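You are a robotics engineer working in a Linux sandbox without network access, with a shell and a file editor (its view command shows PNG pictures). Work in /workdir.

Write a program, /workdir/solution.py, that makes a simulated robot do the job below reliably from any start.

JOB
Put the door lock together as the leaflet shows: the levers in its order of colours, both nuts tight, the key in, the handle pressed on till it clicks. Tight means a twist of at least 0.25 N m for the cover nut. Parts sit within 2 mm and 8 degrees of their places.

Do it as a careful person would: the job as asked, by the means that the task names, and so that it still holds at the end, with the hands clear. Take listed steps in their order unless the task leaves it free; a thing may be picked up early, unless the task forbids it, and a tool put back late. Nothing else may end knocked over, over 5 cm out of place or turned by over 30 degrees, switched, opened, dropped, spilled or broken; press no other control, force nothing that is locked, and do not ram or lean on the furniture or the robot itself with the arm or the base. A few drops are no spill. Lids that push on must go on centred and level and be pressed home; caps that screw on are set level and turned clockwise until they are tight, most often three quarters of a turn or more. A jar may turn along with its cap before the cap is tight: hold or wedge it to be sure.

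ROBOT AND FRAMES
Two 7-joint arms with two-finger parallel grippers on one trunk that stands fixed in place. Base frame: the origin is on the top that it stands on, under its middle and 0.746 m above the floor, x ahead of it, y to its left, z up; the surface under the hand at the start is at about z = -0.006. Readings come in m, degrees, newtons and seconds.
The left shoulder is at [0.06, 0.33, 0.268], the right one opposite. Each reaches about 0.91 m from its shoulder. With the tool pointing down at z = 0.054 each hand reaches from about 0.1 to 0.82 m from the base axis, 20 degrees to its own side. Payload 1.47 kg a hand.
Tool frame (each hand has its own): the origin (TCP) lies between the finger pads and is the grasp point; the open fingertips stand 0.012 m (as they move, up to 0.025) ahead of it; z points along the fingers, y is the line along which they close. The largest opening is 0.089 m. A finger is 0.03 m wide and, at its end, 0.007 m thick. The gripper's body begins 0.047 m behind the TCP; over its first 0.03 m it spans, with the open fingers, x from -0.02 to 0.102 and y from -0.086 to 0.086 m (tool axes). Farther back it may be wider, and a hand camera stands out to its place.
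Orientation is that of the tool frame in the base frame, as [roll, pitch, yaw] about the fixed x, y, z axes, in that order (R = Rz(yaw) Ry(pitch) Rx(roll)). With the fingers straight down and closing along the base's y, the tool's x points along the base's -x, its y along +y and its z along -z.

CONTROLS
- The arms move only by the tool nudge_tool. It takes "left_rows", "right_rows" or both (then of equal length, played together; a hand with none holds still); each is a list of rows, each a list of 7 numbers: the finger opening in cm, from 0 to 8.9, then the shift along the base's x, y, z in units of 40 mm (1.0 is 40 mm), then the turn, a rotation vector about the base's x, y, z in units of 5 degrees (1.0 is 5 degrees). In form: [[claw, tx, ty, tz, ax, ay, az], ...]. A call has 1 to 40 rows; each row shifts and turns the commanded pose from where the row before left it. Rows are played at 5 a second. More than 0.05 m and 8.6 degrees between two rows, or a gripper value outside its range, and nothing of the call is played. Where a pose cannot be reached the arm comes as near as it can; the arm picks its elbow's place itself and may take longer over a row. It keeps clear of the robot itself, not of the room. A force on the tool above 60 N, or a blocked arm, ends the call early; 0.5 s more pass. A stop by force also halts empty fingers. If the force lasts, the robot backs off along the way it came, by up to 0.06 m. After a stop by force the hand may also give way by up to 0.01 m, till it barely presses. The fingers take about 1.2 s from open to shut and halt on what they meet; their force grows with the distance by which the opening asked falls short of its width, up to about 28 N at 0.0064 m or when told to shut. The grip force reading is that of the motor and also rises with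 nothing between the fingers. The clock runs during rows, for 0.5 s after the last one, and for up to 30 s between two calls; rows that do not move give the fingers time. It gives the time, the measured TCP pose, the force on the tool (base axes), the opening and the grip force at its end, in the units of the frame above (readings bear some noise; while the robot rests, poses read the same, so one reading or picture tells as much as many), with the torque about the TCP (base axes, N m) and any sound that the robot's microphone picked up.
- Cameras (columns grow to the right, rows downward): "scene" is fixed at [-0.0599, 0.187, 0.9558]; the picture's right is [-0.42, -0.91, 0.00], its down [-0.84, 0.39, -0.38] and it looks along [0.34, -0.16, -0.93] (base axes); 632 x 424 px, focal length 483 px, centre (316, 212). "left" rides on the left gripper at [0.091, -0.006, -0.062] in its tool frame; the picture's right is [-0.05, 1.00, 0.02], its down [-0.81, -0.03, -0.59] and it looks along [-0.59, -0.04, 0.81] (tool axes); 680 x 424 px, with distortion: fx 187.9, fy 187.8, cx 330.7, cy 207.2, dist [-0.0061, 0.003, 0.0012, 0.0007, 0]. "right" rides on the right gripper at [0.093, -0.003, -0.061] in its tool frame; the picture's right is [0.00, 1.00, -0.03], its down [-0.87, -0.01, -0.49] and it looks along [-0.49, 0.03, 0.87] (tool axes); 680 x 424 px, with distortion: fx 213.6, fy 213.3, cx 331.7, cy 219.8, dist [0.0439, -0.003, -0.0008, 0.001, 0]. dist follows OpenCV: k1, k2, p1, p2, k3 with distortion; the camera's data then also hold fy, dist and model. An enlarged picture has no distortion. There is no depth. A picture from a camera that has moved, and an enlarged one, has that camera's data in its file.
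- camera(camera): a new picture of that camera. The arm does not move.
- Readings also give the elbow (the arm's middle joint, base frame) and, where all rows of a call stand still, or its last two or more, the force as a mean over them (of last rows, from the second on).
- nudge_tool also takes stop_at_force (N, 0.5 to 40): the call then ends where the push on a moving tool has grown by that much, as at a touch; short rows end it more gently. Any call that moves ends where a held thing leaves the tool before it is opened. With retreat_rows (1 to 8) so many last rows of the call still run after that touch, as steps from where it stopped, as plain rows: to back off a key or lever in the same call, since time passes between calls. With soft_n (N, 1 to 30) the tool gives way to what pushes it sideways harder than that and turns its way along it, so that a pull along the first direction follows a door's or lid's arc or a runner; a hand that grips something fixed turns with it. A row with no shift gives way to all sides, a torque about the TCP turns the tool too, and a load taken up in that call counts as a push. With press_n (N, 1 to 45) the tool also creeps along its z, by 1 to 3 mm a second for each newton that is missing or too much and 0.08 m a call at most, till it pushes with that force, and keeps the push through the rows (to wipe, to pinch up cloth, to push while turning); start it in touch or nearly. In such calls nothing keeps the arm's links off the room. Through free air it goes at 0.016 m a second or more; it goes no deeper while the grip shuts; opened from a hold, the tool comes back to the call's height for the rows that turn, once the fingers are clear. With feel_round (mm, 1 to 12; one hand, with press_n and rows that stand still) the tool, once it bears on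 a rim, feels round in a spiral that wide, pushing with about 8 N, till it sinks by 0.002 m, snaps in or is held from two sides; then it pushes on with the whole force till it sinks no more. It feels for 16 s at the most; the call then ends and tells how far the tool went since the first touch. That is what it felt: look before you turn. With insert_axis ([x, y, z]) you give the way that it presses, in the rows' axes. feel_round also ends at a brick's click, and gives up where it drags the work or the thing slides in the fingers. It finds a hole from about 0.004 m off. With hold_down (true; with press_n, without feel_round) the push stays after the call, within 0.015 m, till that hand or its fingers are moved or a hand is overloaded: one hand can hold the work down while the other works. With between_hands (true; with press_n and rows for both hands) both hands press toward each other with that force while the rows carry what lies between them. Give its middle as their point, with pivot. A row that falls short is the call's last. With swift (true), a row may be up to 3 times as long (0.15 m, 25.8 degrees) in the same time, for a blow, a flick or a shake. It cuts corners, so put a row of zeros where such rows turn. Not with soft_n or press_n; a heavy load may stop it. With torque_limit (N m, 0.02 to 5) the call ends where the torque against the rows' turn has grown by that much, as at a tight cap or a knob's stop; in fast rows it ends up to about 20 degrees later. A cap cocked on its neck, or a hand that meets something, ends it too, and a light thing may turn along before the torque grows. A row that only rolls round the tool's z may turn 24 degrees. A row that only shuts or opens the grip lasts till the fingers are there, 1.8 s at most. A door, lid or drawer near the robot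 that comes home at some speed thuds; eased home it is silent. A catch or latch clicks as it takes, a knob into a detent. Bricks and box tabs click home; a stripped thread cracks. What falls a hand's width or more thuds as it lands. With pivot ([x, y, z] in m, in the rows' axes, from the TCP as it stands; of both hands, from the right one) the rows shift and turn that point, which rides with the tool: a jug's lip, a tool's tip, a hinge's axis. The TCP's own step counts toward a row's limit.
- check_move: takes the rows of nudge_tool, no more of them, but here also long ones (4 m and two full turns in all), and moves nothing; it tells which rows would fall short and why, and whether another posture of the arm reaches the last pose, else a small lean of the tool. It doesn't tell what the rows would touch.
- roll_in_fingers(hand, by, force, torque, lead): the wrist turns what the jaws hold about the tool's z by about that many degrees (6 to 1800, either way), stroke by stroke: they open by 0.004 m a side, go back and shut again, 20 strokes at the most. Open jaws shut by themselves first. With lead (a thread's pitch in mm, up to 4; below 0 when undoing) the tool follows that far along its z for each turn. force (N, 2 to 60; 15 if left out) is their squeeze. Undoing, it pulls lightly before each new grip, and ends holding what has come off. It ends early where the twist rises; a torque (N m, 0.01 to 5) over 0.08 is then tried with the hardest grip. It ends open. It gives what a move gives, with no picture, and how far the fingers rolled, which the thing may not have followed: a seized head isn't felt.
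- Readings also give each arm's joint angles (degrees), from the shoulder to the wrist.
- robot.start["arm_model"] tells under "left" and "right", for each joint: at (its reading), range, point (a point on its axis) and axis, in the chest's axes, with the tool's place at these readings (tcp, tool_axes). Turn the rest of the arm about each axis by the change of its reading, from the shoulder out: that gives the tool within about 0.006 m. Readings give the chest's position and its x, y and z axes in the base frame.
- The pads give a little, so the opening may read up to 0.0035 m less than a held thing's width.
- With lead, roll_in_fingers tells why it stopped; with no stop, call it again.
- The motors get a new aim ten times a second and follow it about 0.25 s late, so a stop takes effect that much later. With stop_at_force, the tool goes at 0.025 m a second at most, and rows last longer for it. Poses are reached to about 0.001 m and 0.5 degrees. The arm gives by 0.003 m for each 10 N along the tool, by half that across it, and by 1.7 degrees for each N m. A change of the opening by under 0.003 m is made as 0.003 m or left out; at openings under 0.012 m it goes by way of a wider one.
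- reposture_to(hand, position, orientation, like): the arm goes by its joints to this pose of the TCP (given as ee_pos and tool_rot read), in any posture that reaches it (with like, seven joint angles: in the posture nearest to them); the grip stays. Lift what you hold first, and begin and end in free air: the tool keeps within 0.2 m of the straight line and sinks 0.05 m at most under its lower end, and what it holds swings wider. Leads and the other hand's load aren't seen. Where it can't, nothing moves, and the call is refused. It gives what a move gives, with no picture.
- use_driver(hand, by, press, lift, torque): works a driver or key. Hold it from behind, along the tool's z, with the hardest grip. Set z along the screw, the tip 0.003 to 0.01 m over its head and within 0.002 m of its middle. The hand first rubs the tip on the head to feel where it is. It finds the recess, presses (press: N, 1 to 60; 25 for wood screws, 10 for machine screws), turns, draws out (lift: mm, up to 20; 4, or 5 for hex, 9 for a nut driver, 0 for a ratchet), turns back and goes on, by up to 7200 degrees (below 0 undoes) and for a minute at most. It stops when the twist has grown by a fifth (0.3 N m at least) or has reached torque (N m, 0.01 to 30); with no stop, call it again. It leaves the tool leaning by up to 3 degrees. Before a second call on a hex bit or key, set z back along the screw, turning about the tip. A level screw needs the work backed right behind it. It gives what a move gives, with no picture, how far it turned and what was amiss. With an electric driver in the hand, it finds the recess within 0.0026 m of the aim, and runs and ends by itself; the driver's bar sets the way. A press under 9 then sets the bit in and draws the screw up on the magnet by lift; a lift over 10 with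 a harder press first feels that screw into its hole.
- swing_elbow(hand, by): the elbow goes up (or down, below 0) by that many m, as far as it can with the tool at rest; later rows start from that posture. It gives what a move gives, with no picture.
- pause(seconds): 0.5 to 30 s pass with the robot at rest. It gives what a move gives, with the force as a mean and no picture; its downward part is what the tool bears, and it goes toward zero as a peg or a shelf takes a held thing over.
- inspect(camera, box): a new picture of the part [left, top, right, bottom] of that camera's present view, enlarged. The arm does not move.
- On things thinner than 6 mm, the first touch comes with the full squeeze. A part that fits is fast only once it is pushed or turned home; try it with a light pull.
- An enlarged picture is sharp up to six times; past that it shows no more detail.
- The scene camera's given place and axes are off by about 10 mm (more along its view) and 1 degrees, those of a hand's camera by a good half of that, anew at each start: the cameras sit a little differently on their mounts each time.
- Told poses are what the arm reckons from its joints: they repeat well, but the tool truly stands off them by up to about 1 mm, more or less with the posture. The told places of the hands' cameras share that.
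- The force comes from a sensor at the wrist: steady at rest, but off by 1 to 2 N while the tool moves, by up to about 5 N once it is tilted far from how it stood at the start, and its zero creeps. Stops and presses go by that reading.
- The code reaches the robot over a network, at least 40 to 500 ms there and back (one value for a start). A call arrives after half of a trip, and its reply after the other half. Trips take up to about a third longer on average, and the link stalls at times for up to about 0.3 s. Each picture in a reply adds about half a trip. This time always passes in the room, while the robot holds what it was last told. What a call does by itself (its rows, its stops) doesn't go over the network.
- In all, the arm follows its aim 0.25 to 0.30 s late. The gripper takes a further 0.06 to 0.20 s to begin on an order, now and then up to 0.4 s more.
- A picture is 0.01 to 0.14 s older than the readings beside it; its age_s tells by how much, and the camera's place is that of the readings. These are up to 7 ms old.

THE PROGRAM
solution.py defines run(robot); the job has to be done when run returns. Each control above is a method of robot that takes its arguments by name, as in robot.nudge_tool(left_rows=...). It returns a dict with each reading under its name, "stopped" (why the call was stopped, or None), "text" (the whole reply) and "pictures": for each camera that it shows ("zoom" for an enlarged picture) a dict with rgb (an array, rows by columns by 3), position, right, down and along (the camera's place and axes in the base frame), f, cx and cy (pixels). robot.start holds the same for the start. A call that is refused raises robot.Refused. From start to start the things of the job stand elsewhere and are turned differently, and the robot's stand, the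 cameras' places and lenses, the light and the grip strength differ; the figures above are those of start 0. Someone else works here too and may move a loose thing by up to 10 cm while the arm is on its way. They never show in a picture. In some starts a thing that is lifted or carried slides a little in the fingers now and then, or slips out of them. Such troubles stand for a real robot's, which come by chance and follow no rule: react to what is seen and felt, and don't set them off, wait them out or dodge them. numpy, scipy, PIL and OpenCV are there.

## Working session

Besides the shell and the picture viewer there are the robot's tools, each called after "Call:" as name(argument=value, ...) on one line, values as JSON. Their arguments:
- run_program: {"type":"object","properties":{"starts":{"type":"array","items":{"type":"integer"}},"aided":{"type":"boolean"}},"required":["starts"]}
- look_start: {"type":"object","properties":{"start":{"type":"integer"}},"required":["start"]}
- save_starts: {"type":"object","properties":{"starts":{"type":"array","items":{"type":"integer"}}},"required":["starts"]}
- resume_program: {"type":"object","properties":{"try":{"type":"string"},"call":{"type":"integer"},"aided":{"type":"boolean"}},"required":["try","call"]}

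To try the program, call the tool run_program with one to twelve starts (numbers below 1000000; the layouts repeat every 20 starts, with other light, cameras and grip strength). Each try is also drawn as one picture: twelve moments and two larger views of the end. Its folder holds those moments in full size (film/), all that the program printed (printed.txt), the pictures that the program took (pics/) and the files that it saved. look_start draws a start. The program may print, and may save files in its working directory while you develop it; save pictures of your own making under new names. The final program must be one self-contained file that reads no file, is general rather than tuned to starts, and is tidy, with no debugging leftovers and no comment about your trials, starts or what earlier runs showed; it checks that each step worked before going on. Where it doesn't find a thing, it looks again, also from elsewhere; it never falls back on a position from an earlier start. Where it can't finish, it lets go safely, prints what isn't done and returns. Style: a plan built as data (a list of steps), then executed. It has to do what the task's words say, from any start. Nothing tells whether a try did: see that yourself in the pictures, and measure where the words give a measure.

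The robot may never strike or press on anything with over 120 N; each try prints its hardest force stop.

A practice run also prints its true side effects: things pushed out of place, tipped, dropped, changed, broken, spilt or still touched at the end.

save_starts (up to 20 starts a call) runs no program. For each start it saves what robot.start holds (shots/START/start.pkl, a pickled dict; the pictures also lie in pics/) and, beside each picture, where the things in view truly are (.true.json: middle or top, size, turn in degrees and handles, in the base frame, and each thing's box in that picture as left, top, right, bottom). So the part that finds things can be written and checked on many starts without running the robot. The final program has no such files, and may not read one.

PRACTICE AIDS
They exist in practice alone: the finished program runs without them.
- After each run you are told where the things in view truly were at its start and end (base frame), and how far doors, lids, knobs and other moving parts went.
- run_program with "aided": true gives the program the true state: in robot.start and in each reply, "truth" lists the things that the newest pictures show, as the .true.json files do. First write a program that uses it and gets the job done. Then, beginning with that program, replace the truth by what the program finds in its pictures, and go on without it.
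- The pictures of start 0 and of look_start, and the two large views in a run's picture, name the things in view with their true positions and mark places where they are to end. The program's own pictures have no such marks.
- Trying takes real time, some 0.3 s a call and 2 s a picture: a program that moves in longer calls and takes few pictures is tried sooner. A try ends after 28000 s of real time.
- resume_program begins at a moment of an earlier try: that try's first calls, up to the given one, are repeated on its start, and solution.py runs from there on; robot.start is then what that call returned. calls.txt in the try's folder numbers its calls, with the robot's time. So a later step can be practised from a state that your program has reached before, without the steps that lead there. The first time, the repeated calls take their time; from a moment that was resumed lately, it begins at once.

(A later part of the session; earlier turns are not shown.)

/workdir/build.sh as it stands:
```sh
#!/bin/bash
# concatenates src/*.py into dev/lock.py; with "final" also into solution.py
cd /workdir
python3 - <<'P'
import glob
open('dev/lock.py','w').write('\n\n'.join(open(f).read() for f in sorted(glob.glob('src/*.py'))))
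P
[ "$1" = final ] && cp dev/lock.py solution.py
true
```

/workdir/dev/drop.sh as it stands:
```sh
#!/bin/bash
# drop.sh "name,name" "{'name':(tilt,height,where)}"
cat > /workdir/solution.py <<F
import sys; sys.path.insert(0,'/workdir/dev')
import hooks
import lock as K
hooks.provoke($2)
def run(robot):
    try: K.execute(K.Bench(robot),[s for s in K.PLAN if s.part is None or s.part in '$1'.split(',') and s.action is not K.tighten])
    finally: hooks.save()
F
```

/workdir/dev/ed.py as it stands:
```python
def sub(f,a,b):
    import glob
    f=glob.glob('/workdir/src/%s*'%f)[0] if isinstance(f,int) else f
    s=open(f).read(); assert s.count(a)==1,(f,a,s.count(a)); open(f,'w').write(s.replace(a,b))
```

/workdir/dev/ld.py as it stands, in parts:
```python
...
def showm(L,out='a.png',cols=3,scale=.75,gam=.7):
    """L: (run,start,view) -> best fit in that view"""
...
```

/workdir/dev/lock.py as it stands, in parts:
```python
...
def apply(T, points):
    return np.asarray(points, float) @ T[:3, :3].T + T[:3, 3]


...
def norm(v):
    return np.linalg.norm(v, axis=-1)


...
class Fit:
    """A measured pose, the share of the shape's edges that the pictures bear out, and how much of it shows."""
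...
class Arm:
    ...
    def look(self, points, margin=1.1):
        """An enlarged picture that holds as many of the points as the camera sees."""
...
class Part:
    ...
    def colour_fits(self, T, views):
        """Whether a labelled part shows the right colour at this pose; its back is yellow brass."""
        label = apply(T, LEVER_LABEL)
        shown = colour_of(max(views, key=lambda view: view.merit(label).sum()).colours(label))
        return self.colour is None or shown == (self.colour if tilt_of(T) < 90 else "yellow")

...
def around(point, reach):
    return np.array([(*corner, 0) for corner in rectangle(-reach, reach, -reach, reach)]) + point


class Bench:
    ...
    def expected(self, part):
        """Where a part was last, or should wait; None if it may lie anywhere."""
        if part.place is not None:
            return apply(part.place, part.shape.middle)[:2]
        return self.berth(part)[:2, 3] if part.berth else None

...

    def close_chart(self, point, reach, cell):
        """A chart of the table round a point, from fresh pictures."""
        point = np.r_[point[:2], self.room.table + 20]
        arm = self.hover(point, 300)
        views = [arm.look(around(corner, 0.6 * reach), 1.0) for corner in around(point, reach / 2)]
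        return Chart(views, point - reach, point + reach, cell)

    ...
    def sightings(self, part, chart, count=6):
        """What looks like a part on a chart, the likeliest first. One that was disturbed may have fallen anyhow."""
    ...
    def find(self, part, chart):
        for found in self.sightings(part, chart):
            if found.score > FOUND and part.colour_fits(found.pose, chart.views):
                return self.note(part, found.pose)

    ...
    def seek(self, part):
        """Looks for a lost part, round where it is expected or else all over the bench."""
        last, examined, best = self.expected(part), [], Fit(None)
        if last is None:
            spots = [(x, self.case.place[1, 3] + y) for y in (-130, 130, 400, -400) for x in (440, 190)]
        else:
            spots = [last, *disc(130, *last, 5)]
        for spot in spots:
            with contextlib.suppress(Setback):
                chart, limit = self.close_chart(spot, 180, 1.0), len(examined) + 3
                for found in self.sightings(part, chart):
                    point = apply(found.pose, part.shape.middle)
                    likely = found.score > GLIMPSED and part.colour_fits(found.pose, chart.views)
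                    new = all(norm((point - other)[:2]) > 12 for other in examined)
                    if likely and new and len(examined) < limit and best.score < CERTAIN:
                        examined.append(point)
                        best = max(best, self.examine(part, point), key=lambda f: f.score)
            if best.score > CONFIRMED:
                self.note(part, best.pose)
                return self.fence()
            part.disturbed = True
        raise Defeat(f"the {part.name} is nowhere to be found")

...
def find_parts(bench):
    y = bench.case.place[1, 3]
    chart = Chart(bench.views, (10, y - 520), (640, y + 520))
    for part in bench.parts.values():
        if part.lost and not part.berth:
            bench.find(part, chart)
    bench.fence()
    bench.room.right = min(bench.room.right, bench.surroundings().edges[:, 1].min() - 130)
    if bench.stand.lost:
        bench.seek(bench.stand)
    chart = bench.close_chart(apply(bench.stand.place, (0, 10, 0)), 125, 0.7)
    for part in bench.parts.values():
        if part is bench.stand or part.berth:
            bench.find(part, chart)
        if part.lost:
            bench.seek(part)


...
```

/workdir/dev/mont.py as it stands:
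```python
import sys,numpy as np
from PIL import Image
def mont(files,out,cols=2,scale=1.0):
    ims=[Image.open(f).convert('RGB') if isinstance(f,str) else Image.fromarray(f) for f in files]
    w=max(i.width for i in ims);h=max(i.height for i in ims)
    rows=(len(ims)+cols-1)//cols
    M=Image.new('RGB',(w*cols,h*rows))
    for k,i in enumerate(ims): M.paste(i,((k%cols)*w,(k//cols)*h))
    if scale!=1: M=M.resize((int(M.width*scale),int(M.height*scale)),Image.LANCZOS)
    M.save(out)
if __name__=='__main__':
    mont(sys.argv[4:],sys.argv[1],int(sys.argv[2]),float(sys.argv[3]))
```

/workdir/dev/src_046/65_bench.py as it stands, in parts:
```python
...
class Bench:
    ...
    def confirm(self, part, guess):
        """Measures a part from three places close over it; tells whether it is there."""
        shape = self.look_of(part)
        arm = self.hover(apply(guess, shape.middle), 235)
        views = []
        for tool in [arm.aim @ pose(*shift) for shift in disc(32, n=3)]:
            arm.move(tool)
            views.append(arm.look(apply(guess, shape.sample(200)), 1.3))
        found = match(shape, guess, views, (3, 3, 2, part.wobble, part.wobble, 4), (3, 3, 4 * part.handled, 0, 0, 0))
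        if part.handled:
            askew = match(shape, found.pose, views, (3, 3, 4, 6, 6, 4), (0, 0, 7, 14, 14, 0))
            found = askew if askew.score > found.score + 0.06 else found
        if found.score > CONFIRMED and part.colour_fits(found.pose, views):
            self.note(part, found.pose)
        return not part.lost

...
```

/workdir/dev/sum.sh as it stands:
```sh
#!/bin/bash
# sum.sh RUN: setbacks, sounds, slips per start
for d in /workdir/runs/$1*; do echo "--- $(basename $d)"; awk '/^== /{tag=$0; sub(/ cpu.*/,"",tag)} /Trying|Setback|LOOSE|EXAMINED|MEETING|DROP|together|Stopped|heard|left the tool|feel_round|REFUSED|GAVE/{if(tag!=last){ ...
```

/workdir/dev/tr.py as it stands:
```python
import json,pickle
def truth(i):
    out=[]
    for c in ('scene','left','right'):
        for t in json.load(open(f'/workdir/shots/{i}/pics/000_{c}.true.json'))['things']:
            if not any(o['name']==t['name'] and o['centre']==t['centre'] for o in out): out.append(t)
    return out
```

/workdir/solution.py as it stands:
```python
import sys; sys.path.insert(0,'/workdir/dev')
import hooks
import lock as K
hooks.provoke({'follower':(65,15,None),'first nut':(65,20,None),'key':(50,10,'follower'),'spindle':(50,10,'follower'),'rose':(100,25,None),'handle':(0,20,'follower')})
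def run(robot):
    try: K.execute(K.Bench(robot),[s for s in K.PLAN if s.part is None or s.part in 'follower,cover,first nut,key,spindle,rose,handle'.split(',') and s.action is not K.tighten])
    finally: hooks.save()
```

View /workdir/dev/a.png

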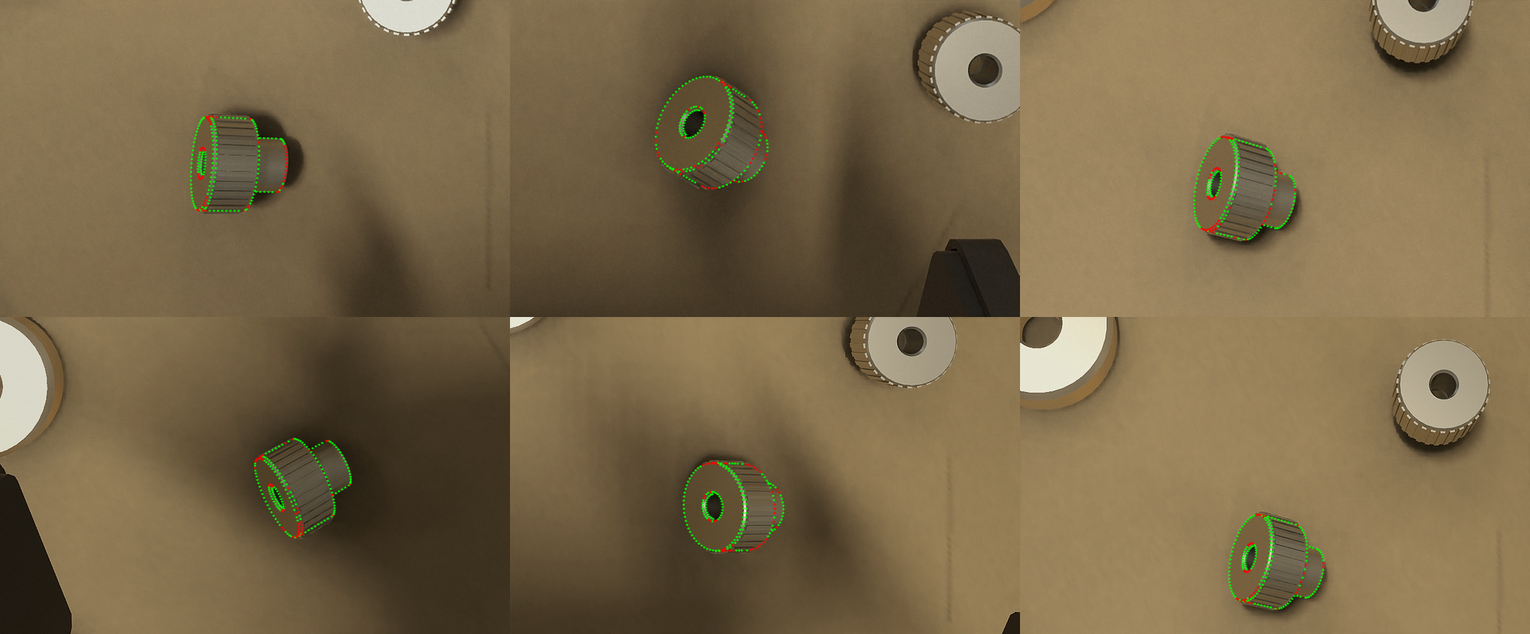

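```bash
cd /workdir/dev && python - <<'E'
from ed import sub
sub(65,'''    def close_chart(self, point, reach, cell):
        """A chart of the table round a point, from fresh pictures."""''','''    def close_chart(self, point, reach, cell, views):
        """A chart of the table round a point; fresh pictures of it are added to the views."""''')
sub(65,'''        views = [arm.look(around(corner, 0.6''','''        views += [arm.look(around(corner, 0.6''')
sub(65,'125, 0.7)','125, 0.7, [])')
sub(65,'''        last, examined, best = self.expected(part), [], Fit(None)
''','''        def promise(found):
            return found.score - norm(apply(found.pose, part.shape.middle)[:2] - spot) / 1500

        last, views, examined, best = self.expected(part), [], [], Fit(None)
''')
sub(65,'''self.close_chart(spot, 180, 1.0), len(examined) + 3
                for found in self.sightings(part, chart):''','''self.close_chart(spot, 180, 1.0, views), len(examined) + 3
                for found in sorted(self.sightings(part, chart), key=promise, reverse=True):''')
sub(65,'part.colour_fits(found.pose, chart.views)\n                    new','part.colour_fits(found.pose, views)\n                    new')
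E
cd ..; ./build.sh; dev/drop.sh "follower,cover,first nut,key,spindle,rose,handle" "{'follower':(100,10,None),'first nut':(65,20,None),'key':(50,10,'follower'),'spindle':(50,10,'follower'),'rose':(100,25,None),'handle':(0,20,'follower')}"
```

```text
(no output)
```

Call:
run_program(starts=[37], aided=true)

```text
start 37: the program ran to its end; ended at 1307 s after 497 calls; force stops 0; side effects: none; picture: runs/048_start37/film.png
truly, at the start (base frame, m): lock case middle [0.277, 0.012, 0.016], turned -96.0 degrees; red lock lever middle [0.192, 0.245, 0.012], turned -92.0 degrees; yellow lock lever middle [0.242, 0.242, 0.012], turned -95.0 degrees; green lock lever middle [0.295, 0.249, 0.012], turned 85.0 degrees; blue lock lever middle [0.356, 0.243, 0.012], turned 87.0 degrees; latch bolt middle [0.404, 0.002, 0.006], turned -116.0 degrees; dead bolt middle [0.434, 0.175, 0.006], turned -80.0 degrees; brass follower middle [0.275, 0.336, 0.008], turned -96.0 degrees; nylon spacer middle [0.336, 0.339, -0.001], turned -116.0 degrees; handle rose middle [0.491, 0.266, 0.0], turned -58.0 degrees; lock cover middle [0.319, -0.168, 0.018], turned -84.0 degrees; square spindle middle [0.414, -0.136, 0.027], turned 5.0 degrees; door key middle [0.413, -0.187, 0.035], turned -91.0 degrees; coil spring middle [0.413, -0.242, 0.022], turned 87.0 degrees; cover nut middle [0.45, 0.401, 0.006], turned 97.0 degrees; cover nut middle [0.461, 0.334, 0.006], turned 113.0 degrees
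truly, at the end (base frame, m): lock case middle [0.278, 0.013, 0.016], turned -96.0 degrees; red lock lever middle [0.192, 0.245, 0.012], turned -92.0 degrees; yellow lock lever middle [0.242, 0.242, 0.012], turned -95.0 degrees; green lock lever middle [0.295, 0.249, 0.012], turned 85.0 degrees; blue lock lever middle [0.356, 0.243, 0.012], turned 87.0 degrees; latch bolt middle [0.404, 0.002, 0.006], turned -116.0 degrees; dead bolt middle [0.434, 0.175, 0.006], turned -80.0 degrees; brass follower middle [0.297, 0.059, 0.011], turned -96.0 degrees; nylon spacer middle [0.336, 0.339, -0.001], turned -116.0 degrees; handle rose middle [0.491, 0.266, 0.0], turned -58.0 degrees; lock cover middle [0.278, 0.013, 0.027], turned -96.0 degrees; square spindle middle [0.414, -0.136, 0.027], turned 5.0 degrees; door key middle [0.261, 0.34, 0.005], turned -110.0 degrees; coil spring middle [0.413, -0.242, 0.023], turned 87.0 degrees; cover nut middle [0.302, 0.027, 0.039], turned 65.0 degrees; cover nut middle [0.461, 0.334, 0.006], turned 113.0 degrees
```

```bash
cd /workdir && dev/sum.sh 048 170 | head -44; grep -A32 MEETING runs/048*/log.txt | cut -c1-190 | head -42
```

```text
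--- 048_start37
== set_in follower call 44
   #59 REFUSED the robot refused reposture_to: it found no way there; nothing moved
   DROP follower tilt 76
PRINT Setback: practice drop.
   EXAMINED follower at [277. 336.   8.] -> 0.80 [277.4 335.7   8.1] up [ 0. -0.  1.] low -0.9 v39 11s
   LOOSE follower [-279.29  -32.94   -3.48   -0.2     0.02 -135.99]
== set_in first nut call 145
   DROP first nut tilt 55
PRINT Setback: practice drop.
   EXAMINED first nut at [460. 520.  15.] -> 0.41 [463.8 524.5  10.7] up [ 1. -0.  0.] low 2.7 v67 10s
   EXAMINED first nut at [452. 397.   7.] -> 0.53 [452.3 396.8   7.4] up [ 0.87 -0.    0.49] low 0.2 v70 9s
   EXAMINED first nut at [461. 539.   7.] -> 0.46 [462.9 529.8  17.5] up [ 1. -0. -0.] low 9.5 v73 8s
   LOOSE first nut [ 348.3  -209.62  -27.05    1.46  -60.46    2.43]
   #206 t459 l nudge [458.1 368.6  25.1] g0.0 F [-0.3 -1.4  1.1]  stopped in row 1 (left hand): the held thing left the tool; the commanded pose is now the measured one
PRINT Setback: the fingers missed the first nut.
   EXAMINED first nut at [455. 420.   7.] -> 0.55 [455.2 419.7   7.1] up [0.87 0.   0.5 ] low -0.1 v82 9s
   EXAMINED first nut at [459. 518.  39.] -> 0.43 [461.9 519.8  23. ] up [1. 0. 0.] low 15.0 v85 10s
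   EXAMINED first nut at [461. 536.  15.] -> 0.41 [462.3 520.6  20.2] up [ 1.  0. -0.] low 12.2 v88 10s
   LOOSE first nut [-208.78 -363.44  -27.31   -3.6   -60.08   -6.26]
== set_in key call 265
   #283 REFUSED the robot refused reposture_to: it found no way there; nothing moved
   DROP key tilt 50
PRINT Setback: practice drop.
   EXAMINED key at [278. 267.  63.] -> 0.29 [273.8 270.9   9.9] up [-1.   -0.    0.01] low 10.0 v109 10s
   EXAMINED key at [337. 225.  -0.] -> 0.28 [344.5 222.3  36.8] up [-0.01  0.02  1.  ] low 5.5 v112 11s
   EXAMINED key at [318. 225.  -0.] -> 0.30 [317.1 228.1   8.2] up [1.   0.   0.04] low 7.0 v115 11s
   EXAMINED key at [262. 339.  63.] -> 0.31 [264.3 337.3   0.3] up [-1.    0.    0.01] low 0.4 v122 12s
   EXAMINED key at [288. 224.  32.] -> 0.31 [270.6 228.5   9.9] up [ 1.   -0.01 -0.02] low 10.0 v125 12s
   EXAMINED key at [264. 222.   8.] -> 0.30 [263.9 222.5  14.5] up [-1.    0.01 -0.01] low 14.7 v128 13s
   EXAMINED key at [260. 505.  24.] -> 0.28 [254.8 491.1  24.6] up [-1.    0.01  0.01] low 24.7 v135 12s
   EXAMINED key at [253. 484.  32.] -> 0.25 [222.1 500.6  66.3] up [-0. -0.  1.] low 35.1 v138 13s
   EXAMINED key at [226. 446.  -0.] -> 0.27 [214.5 482.7  54.1] up [ 0.01 -0.    1.  ] low 22.9 v141 14s
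   EXAMINED key at [254. 516.  32.] -> 0.26 [250.4 526.   30.1] up [-1.  0. -0.] low 30.4 v148 13s
   EXAMINED key at [250. 274.  16.] -> 0.32 [279.8 266.9  39.5] up [-0. -0.  1.] low 8.2 v151 12s
   EXAMINED key at [269. 538.  -0.] -> 0.31 [255.2 532.7  11.1] up [-1.    0.01  0.  ] low 11.3 v154 12s
   EXAMINED key at [208. 264.  47.] -> 0.28 [229.3 250.4  54.6] up [-0.  0.  1.] low 23.4 v161 11s
   EXAMINED key at [194. 234.  31.] -> 0.38 [226.1 258.4  31.5] up [ 0.02 -0.    1.  ] low 0.3 v164 13s
   EXAMINED key at [209. 229.  31.] -> 0.29 [231.3 239.3  52.2] up [-0.01  0.01  1.  ] low 20.9 v167 11s
   EXAMINED key at [276. 225.  39.] -> 0.32 [270.7 228.5   9.9] up [ 1.   -0.01 -0.02] low 10.1 v174 12s
   EXAMINED key at [279. 252.  47.] -> 0.33 [286.9 214.4   8.7] up [-1.   -0.   -0.01] low 9.0 v177 12s
   EXAMINED key at [237. 219.  55.] -> 0.28 [205.3 219.7  51.3] up [0.   0.01 1.  ] low 20.0 v180 12s
PRINT Stopped: the key is nowhere to be found. Not done: put the key in, stand the key upright, put the spindle in, put the rose on, put the handle on, press the handle h
```

```bash
cd /workdir/dev; export OMP_NUM_THREADS=1; python - <<'E'
from ld import *
showm([(48,37,n) for n in (70,73,82,120,121,122)])
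E
sed -n '/LOOSE first nut/,/missed/p' ../runs/048*/log.txt | cut -c1-170 | head -22
```

```text
   LOOSE first nut [ 348.3  -209.62  -27.05    1.46  -60.46    2.43]
   choose left [ 0.  0. 11.  0.  0.  0.] lean 28 at [451. 405.   3.  53. -43.  91.]
   #197 t439 l repos [402.2 456.4 224.4] g88.7 F [1.4 1.9 0.3] [ 30. -29.   8. 153. -45.  52. 107.] cl128  
   #198 t445 l repos [457.7 371.4 128.2] g88.7 F [ 0.8 -0.6  0. ] [ -10.    4.    1.  132.   35.   62. -133.] cl93  
      fit85 v74 first nut: 0.67 seen 160 [-0.19 -0.79  0.02 -0.63 -0.15 -0.34] 0.6s 
   #200 t447 l nudge [457.6 371.6 128.2] g32.8 F [ 0.4 -0.7  0.1]  
   #201 t452 l nudge [461.5 353.6  34.3] g32.8 F [ 0.4 -0.6 -0.6] {'stop_at_force': 6} 
      fit86 v75 first nut: 0.73 seen 160 [-0.5   0.51  0.45  0.28 -0.13  0.15] 0.1s 
   #203 t454 l pause [461.5 353.6  34.3] g32.8 F [ 0.8 -0.5 -0.7] {'seconds': 0.6} 
   #204 t455 l nudge [459.2 363.1  27.7] g32.8 F [ 0.5 -1.2  0.3] {'stop_at_force': 5} 
   #205 t457 l nudge [458.6 369.8  25.4] g32.8 F [ 0.2 -0.4  0.5] {'stop_at_force': 5} stopped in row 4 (left hand) TOUCH
   #206 t459 l nudge [458.1 368.6  25.1] g0.0 F [-0.3 -1.4  1.1]  stopped in row 1 (left hand): the held thing left the tool; the commanded pose is now the measured one
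   #207 t460 l nudge [458.2 368.8  25.5] g26.8 F [-0.8 -0.9  2.1]  
   #208 t463 l nudge [458.2 368.6 126.4] g26.8 F [ 0.  -1.1 -0.3]  
PRINT Setback: the fingers missed the first nut.
   LOOSE first nut [-208.78 -363.44  -27.31   -3.6   -60.08   -6.26]
   choose left [ 0.  0. 11.  0.  0.  0.] lean -45 at [447. 419.   3.   7.  60.  16.]
   #238 t558 l repos [403.4 486.1 169.9] g88.7 F [0.8 1.6 0.2] [ 30. -20.   8. 153. -45.  43. 107.] cl116  
   #239 t562 l repos [476.9 418.8 134.1] g88.7 F [0.1 0.3 0.5] [  5.  10.   2. 120.  12.  66. -12.] cl40  
      fit126 v89 first nut: 0.63 seen 177 [ 0.44 -0.11  1.29  0.01 -0.06 -0.01] 0.5s 
   #241 t565 l nudge [476.7 418.8 134.1] g32.8 F [0.2 0.2 0.2]  
   #242 t569 l nudge [497.2 418.9  39.8] g32.8 F [ 0.2 -0.4  0.8] {'stop_at_force': 6} 
```

View /workdir/dev/a.png

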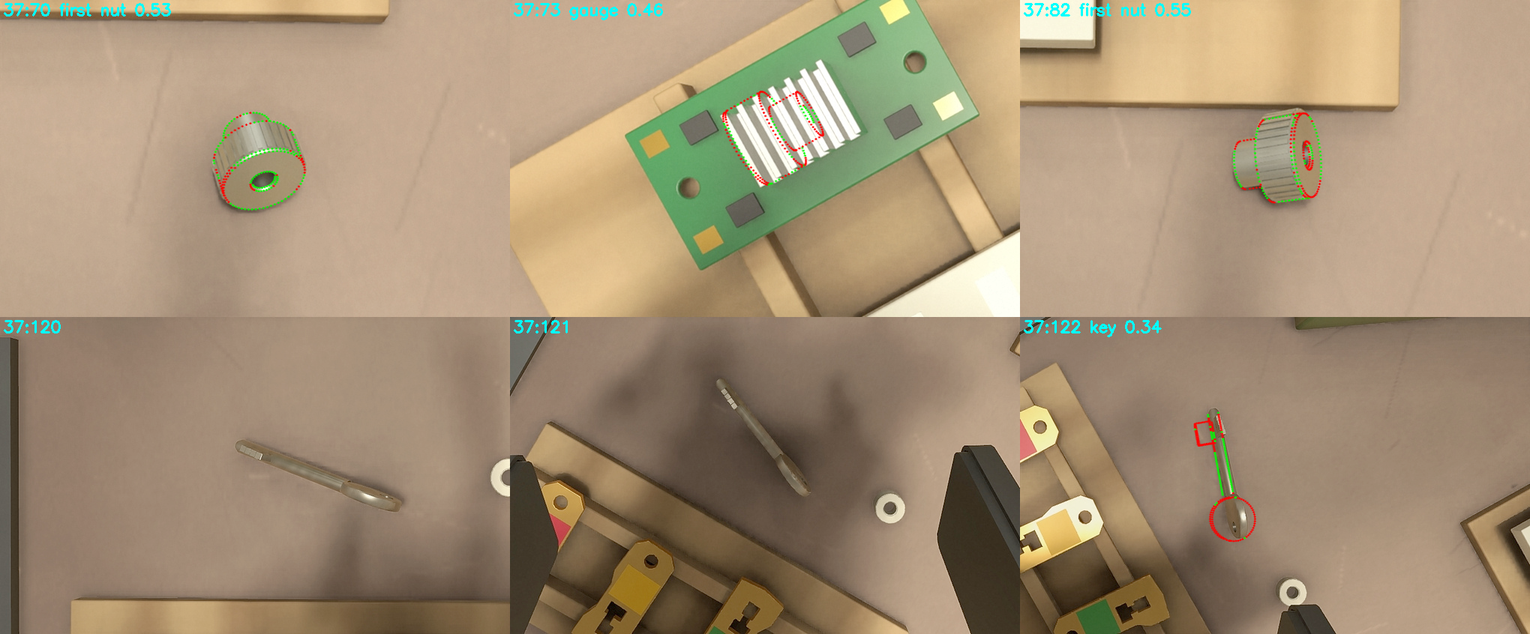

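```bash
cd /workdir && ls src dev && wc -l src/*.py
```

```text
dev:
__pycache__
a.png
b.png
ba.py
drop.sh
e1.py
e2.py
e3.py
e4.py
e5.py
e6.py
ed.py
full.py
hooks.py
kin0.py
ld.py
leaf.pkl
lg.sh
lib0.py
lock.py
m0.png
m1.py
m1.txt
m11.npy
m12.png
m18.png
m2.py
m3.py
m4.py
m6.png
meas.py
mfit.py
mk.sh
mont.py
o1.txt
o2.txt
ortho0.py
part.sh
r1.py
r2.py
r3.py
r4.py
r5.py
resume.tpl
scores.py
sp2.pkl
sph.py
springs.pkl
src_046
sum.sh
survey_data.py
t1.py
t10.py
t11.py
t12.py
t13.py
t14.py
t15.py
t16.py
t17.py
t18.py
t19.py
t2.py
t20.py
t3.py
t4.py
t47.py
t5.py
t6.py
t7.py
t8.py
t9.py
th.py
tn.py
tp.new
tp.py
tr.py
tt20.pkl
tt21.pkl
tt22.pkl
tt23.pkl
tt24.pkl
tt25.pkl
tt26.pkl
tt27.pkl
tt28.pkl
tt29.pkl
tt30.pkl
tt31.pkl
tt32.pkl
tt33.pkl
tt34.pkl
tt35.pkl
tt36.pkl
tt37.pkl
tt38.pkl
tt39.pkl
x11.npy

src:
10_geometry.py
20_kinematics.py
30_shapes.py
35_drawings.py
40_vision.py
45_search.py
50_room.py
55_arm.py
60_parts.py
65_bench.py
70_steps.py
72_both_hands.py
75_nuts.py
80_plan.py
    82 src/10_geometry.py
    84 src/20_kinematics.py
   172 src/30_shapes.py
   156 src/35_drawings.py
   159 src/40_vision.py
    89 src/45_search.py
   128 src/50_room.py
   204 src/55_arm.py
   212 src/60_parts.py
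   321 src/65_bench.py
   378 src/70_steps.py
    90 src/72_both_hands.py
   107 src/75_nuts.py
    84 src/80_plan.py
  2266 total
```

```bash
cd /workdir && cat src/60_*.py
```

```text
# ---------------------------------------------------------------- the parts, their grips and their seats

LEVER_HUES = {"red": 355, "yellow": 45, "green": 120, "blue": 222}
LEVERS = [f"{which} lever" for which in ("first", "second", "third", "fourth")]
LEVER_LABEL = np.array([(x, y, LEVER_THICKNESS) for x in range(11, 22, 2) for y in range(-4, 7, 2)])
UP, ACROSS = pose(), pose(yaw=90)
X_UP, X_DOWN, Y_UP, Y_DOWN = rotation(1, -90), rotation(1, 90), rotation(0, 90), rotation(0, -90)
LEAN_COSTS = {(0, 0): 0, (-20, 2): 10, (15, 2): 12, (-45, 2): 14, (28, 2): 18, (1, 2): 22, (-1, 2): 22, (30, 19): 26}
END_ON_COSTS = {(-45, 2): 45}


@dataclass
class Grip:
    """The point between the fingertips and the tool's heading, in a part's frame, and the width that is held.

    A tool that leans, toward its camera if by more than zero, has the fingers' lower corners beside that point.
    A grip has a cost if it keeps the camera from seeing what matters. A spare one cannot bring the part to its seat.
    """
    frame: np.ndarray
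    width: float
    lean: float = 0.0
    beside: float = 0.0
    cost: float = 0.0
    spare: bool = False

    @property
    def slant(self):
        """How much lower the fingers' ends are at those corners than at the part."""
        return max(self.beside - 2, 0) * np.tan(np.radians(abs(self.lean)))

    @property
    def sunk(self):
        """How far the corners are below the point, which only a tall part has room for."""
        return np.clip(self.frame[2, 3] - 10, 0, self.slant)

    @property
    def tool(self):
        side = np.sign(self.lean)
        leaning = pose(self.beside * side, 0, 4 - self.sunk) @ rotation(1, self.lean) @ pose(-11.85 * side, 0, -4)
        return self.frame @ leaning @ DOWN @ pose(z=-fingertip(self.width))

    def raised(self, height):
        return pose(*self.frame[:3, 2] * height) @ self.tool

    def lowest(self, place):
        """How low the fingers' rounded corners come when the part is at a place."""
        corners = np.c_[rectangle(-11.85, 11.85, -self.width / 2, self.width / 2), np.full(4, fingertip(self.width) - 4)]
        return apply(place @ self.tool, corners)[:, 2].min() - 4

    def clears(self, other):
        """Whether the hand has room to open beside fingers that hold the same part in another grip."""
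        return leeway(inv(other.tool) @ self.tool, self.width + 10, draw_fingers(other.width).surface()) > 2


def grips(point, width, *headings, cost=0.0):
    return [Grip(pose(*point, heading), width, cost=cost) for heading in headings]


def spares(point, depth, width, *attitudes):
    """Spare grips for a part that has fallen into these attitudes; the fingertips go some depth below the point."""
    return [Grip(pose(*point) @ inv(attitude) @ pose(z=-depth, yaw=heading), width, spare=True)
            for attitude in attitudes for heading in (0, 180)]


def resized(T, size):
    return pose(*T[:3, 3] * (size - 1)) @ T


@dataclass(eq=False)
class Part:
    """A thing on the table.

    seat: its place in the case's frame; entry: the height in that frame at which it may first touch on its way in;
    period: the turn after which it looks the same, 0 if it is round; rest: its height over the table at the start;
    berth: middle and radius of the area on the stand where it waits; socketed: it stands in a hole there;
    drop: how far over its seat the fingers run out of room; mate: the part that it goes onto; wobble: how far it
    may lean; play: how far from its seat it may seem to be when it has been set in; weight: the most that it weighs.
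    """
    name: str
    shape: Shape
    seat: np.ndarray = field(default_factory=pose)
    entry: float = RIM
    grips: list = ()
    period: float = 360
    rest: float = 0.0
    berth: tuple = None
    socketed: bool = False
    drop: float = 0.0
    mate: str = None
    coiled: bool = False
    wobble: float = 0.4
    play: float = 2.0
    weight: float = 5.0
    colour: str = None
    place: np.ndarray = None
    home: np.ndarray = None
    fitted: np.ndarray = None
    lost: bool = True
    disturbed: bool = False
    tried: tuple = ()

    def scaled(self, size):
        return replace(self, shape=self.shape.scaled(size), seat=resized(self.seat, size), entry=self.entry * size,
                       grips=[replace(g, frame=resized(g.frame, size), width=g.width * size) for g in self.grips],
                       rest=self.rest * size, berth=self.berth and tuple(size * np.array(self.berth)))

    def span(self, grip):
        """How far it reaches below and above the fingertips."""
        heights = apply(inv(grip.frame), self.shape.surface())[:, 2]
        return -heights.min(), heights.max()

    def leaning_grips(self):
        """Its grips with each lean that leaves enough of it between the pads, and the rest clear of the hand."""
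        costs = LEAN_COSTS | END_ON_COSTS if self.socketed else LEAN_COSTS
        leaning = (replace(grip, lean=lean, beside=beside, cost=grip.cost + cost)
                   for (lean, beside), cost in costs.items() for grip in self.grips)
        return [grip for grip in leaning if self.span(grip)[1] + grip.sunk - grip.slant > 2.3
                and not (grip.spare and (grip.slant or leeway(grip.tool, grip.width + 3, self.shape.surface()) < 0))]

    def takeovers(self, hold):
        """The grips with which one hand can take it from the other's hold."""
        for plain, yaw in itertools.product(self.leaning_grips, range(0, 360, self.period or 90)):
            grip = replace(plain, frame=pose(yaw=yaw) @ plain.frame)
            if not grip.spare and grip.clears(hold) and hold.clears(grip):
                yield grip

    def laid(self, grip):
        """The pose in which it lies on the origin, ready for a grip from above."""
        points = apply(inv(grip.frame), self.shape.surface())
        return pose(*-(points.min(0) + points.max(0))[:2] / 2, -points[:, 2].min()) @ inv(grip.frame)

    @property
    def attitudes(self):
        """Its poses on the origin with each side up that it can be gripped from."""
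        return list({tuple(grip.frame[:3, 2].round(2)): self.laid(grip) for grip in self.grips}.values())

    def alike(self, T):
        """The poses in which it looks as it does in T."""
        return [T @ pose(yaw=yaw) for yaw in range(0, 360, self.period or 15)]

    def nearest(self, T, like):
        """Of the poses that look like T, the one that is turned most like another."""
        return min(self.alike(T), key=lambda option: abs(yaw_of(inv(option) @ like)))

    def colour_fits(self, T, views):
        """Whether a labelled part shows the right colour at this pose; its back is yellow brass."""
        label = apply(T, LEVER_LABEL)
        shown = colour_of(max(views, key=lambda view: view.merit(label).sum()).colours(label))
        return self.colour is None or shown == (self.colour if tilt_of(T) < 90 else "yellow")

    def seated(self, T):
        """Whether a pose in the case's frame is its seat."""
        off, point = inv(self.nearest(self.seat, T)) @ T, self.shape.middle * (not self.socketed)
        turn = max(tilt_of(off), abs(yaw_of(off)) if self.period else 0)
        return norm(apply(off, point) - point) < self.play and turn < 2.2 * self.play


COVER_GRIPS = grips((4, -5.8, 3.8), 15.13, 0, 180) + grips((7.7, -3, 3.8), 32.63, 90, -90)
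LATCH_GRIPS = (grips((14.8, -1.5, 10.5), 29.63, 90, -90) + spares((9.6, 0, 18.8), 8, 26.48, UP)
               + spares((-32, 7.65, 3.75), 4, 5.2, DOWN) + spares((-32, 7.65, 3.75), 4, 7.5, Y_UP, Y_DOWN))
DEAD_BOLT_GRIPS = (grips((16.75, 0, 6), 33.5, 90, -90) + spares((14, 0, 19.1), 10, 29.12, UP)
                   + spares((-57, 0.95, 0), 6, 21.12, DOWN) + spares((-43, 0, 1.72), 7, 3.45, Y_UP, Y_DOWN))
LEVER_GRIPS = (grips((41, 0, 0.2), 24.9, 0, 180) + spares((3, 0, 1.37), 1.17, 24.2, DOWN)
               + spares((22.8, 0, 1.37), 1.17, 60.75, ACROSS, ACROSS @ DOWN))
ROSE_GRIPS = grips((0, 0, 1.2), 40.6, 0) + spares((0, 0, 0), 6.6, 40.6, DOWN)[:1]
FOLLOWER_SIDES = X_UP @ pose(yaw=12), X_DOWN @ pose(yaw=-12)
FOLLOWER_GRIPS = (grips((0, 0, 16), 18.3, 0, 180) + grips((0, 0, 20), 18.3, *range(30, 360, 60))
                  + spares((0, 0, 0), 10, 18.3, ACROSS @ DOWN) + spares((0, 8.1, 6.5), 4, 34.3, *FOLLOWER_SIDES)
                  + spares((0, 0, 12.37), 3, 24.75, *(ACROSS @ side for side in FOLLOWER_SIDES)))
NUT_GRIPS = (grips((0, 0, 12), 22.9, 0) + spares((0, 0, 0), 7, 13.4, DOWN)[:1] + spares((0, 0, 0.8), 7, 13.4, X_UP)
             + spares((0, 0, 9.5), 5, 19, ACROSS @ X_UP) + spares((0, 0, 13), 5, 22.9, rotation(1, -60)))
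HANDLE_GRIPS = (grips((-12, 0, 31), 17.8, 0) + grips((-12, 0, 31), 17.8, 180, cost=25)
                + spares((-70, 0, 44.75), 6, 17.8, Y_UP, Y_DOWN))
SPRING_GRIPS = grips((0, 0, -2.6), 27.4, 90) + spares((0, 0, 0), 2.6, 2 * SPRING_RADIUS, UP)[:1]
KEY_GRIPS = grips((0, 0, 52), 4.6, 90, -90) + spares((0, -4.2, 11), 2.3, 14.1, X_UP, X_DOWN)
SPINDLE_GRIPS = grips((0, 0, 43), 7.68, 0) + spares((0, 0, 10), 3, 7.68, X_UP)


def list_parts(size):
    parts = [
        Part("case", draw_case(), wobble=0.1),
        Part("stand", draw_stand(), wobble=0.1),
        Part("cover", draw_cover(), pose(z=RIM), 39.5, COVER_GRIPS, rest=15.5, weight=8),
        Part("latch bolt", draw_latch(), pose(56.4, 31.0, FLOOR), RIM, LATCH_GRIPS),
        Part("dead bolt", draw_dead_bolt(), pose(52.2, -11.65, FLOOR), RIM, DEAD_BOLT_GRIPS),
        *(Part(name, draw_lever(), pose(*PIVOT, 6.2 + layer * LEVER_THICKNESS), RIM, LEVER_GRIPS, rest=15)
          for layer, name in enumerate(LEVERS)),
        Part("rose", draw_rose(), pose(*HUB, LID), 59.4, ROSE_GRIPS, period=0, mate="spindle"),
        Part("follower", draw_follower(), pose(*HUB, FLOOR), RIM, FOLLOWER_GRIPS),
        *(Part(f"{which} nut", draw_nut(), pose(*stud, LID + THREAD), 39.5, NUT_GRIPS, period=0, play=3)
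          for which, stud in zip(("first", "second"), STUDS)),
        Part("spacer", draw_spacer(), pose(*PIVOT, 17.2), RIM, grips((0, 0, 0.6), 15.56, 0), period=0),
        Part("handle", draw_handle(), pose(*HUB, 35.4), 59.4, HANDLE_GRIPS, rest=STAND_TOP, berth=(15, 30, 40),
             mate="spindle", wobble=1.5, play=7, weight=1.2),
        Part("spring", draw_spring(), pose(41.7, 26.1, 14.1), 28, SPRING_GRIPS, period=180, rest=26.3,
             berth=(50, -16, 38), drop=10, coiled=True, play=7),
        Part("key", draw_key(), pose(*KEYWAY, FLOOR), LID, KEY_GRIPS, rest=2.9, berth=(-14.75, -18.35, 5),
             socketed=True, mate="cover", wobble=2, play=3.5, weight=0.25),
        Part("spindle", draw_spindle(), pose(*HUB, FLOOR), LID, SPINDLE_GRIPS, period=90, rest=2.9,
             berth=(-67.7, -18.3, 5), socketed=True, mate="follower", wobble=2, play=3, weight=0.25),
    ]
    return {part.name: part.scaled(size) for part in parts}


def colour_of(pixels):
    """The lever colour that the pixels show, if any."""
    if len(pixels):
        hue, saturation, _ = cv2.cvtColor(np.float32([[np.median(pixels, axis=0)]]), cv2.COLOR_RGB2HSV)[0, 0]
        if saturation > 0.08:
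            return min(LEVER_HUES, key=lambda colour: abs(wrap(hue - LEVER_HUES[colour])))
    return None
```

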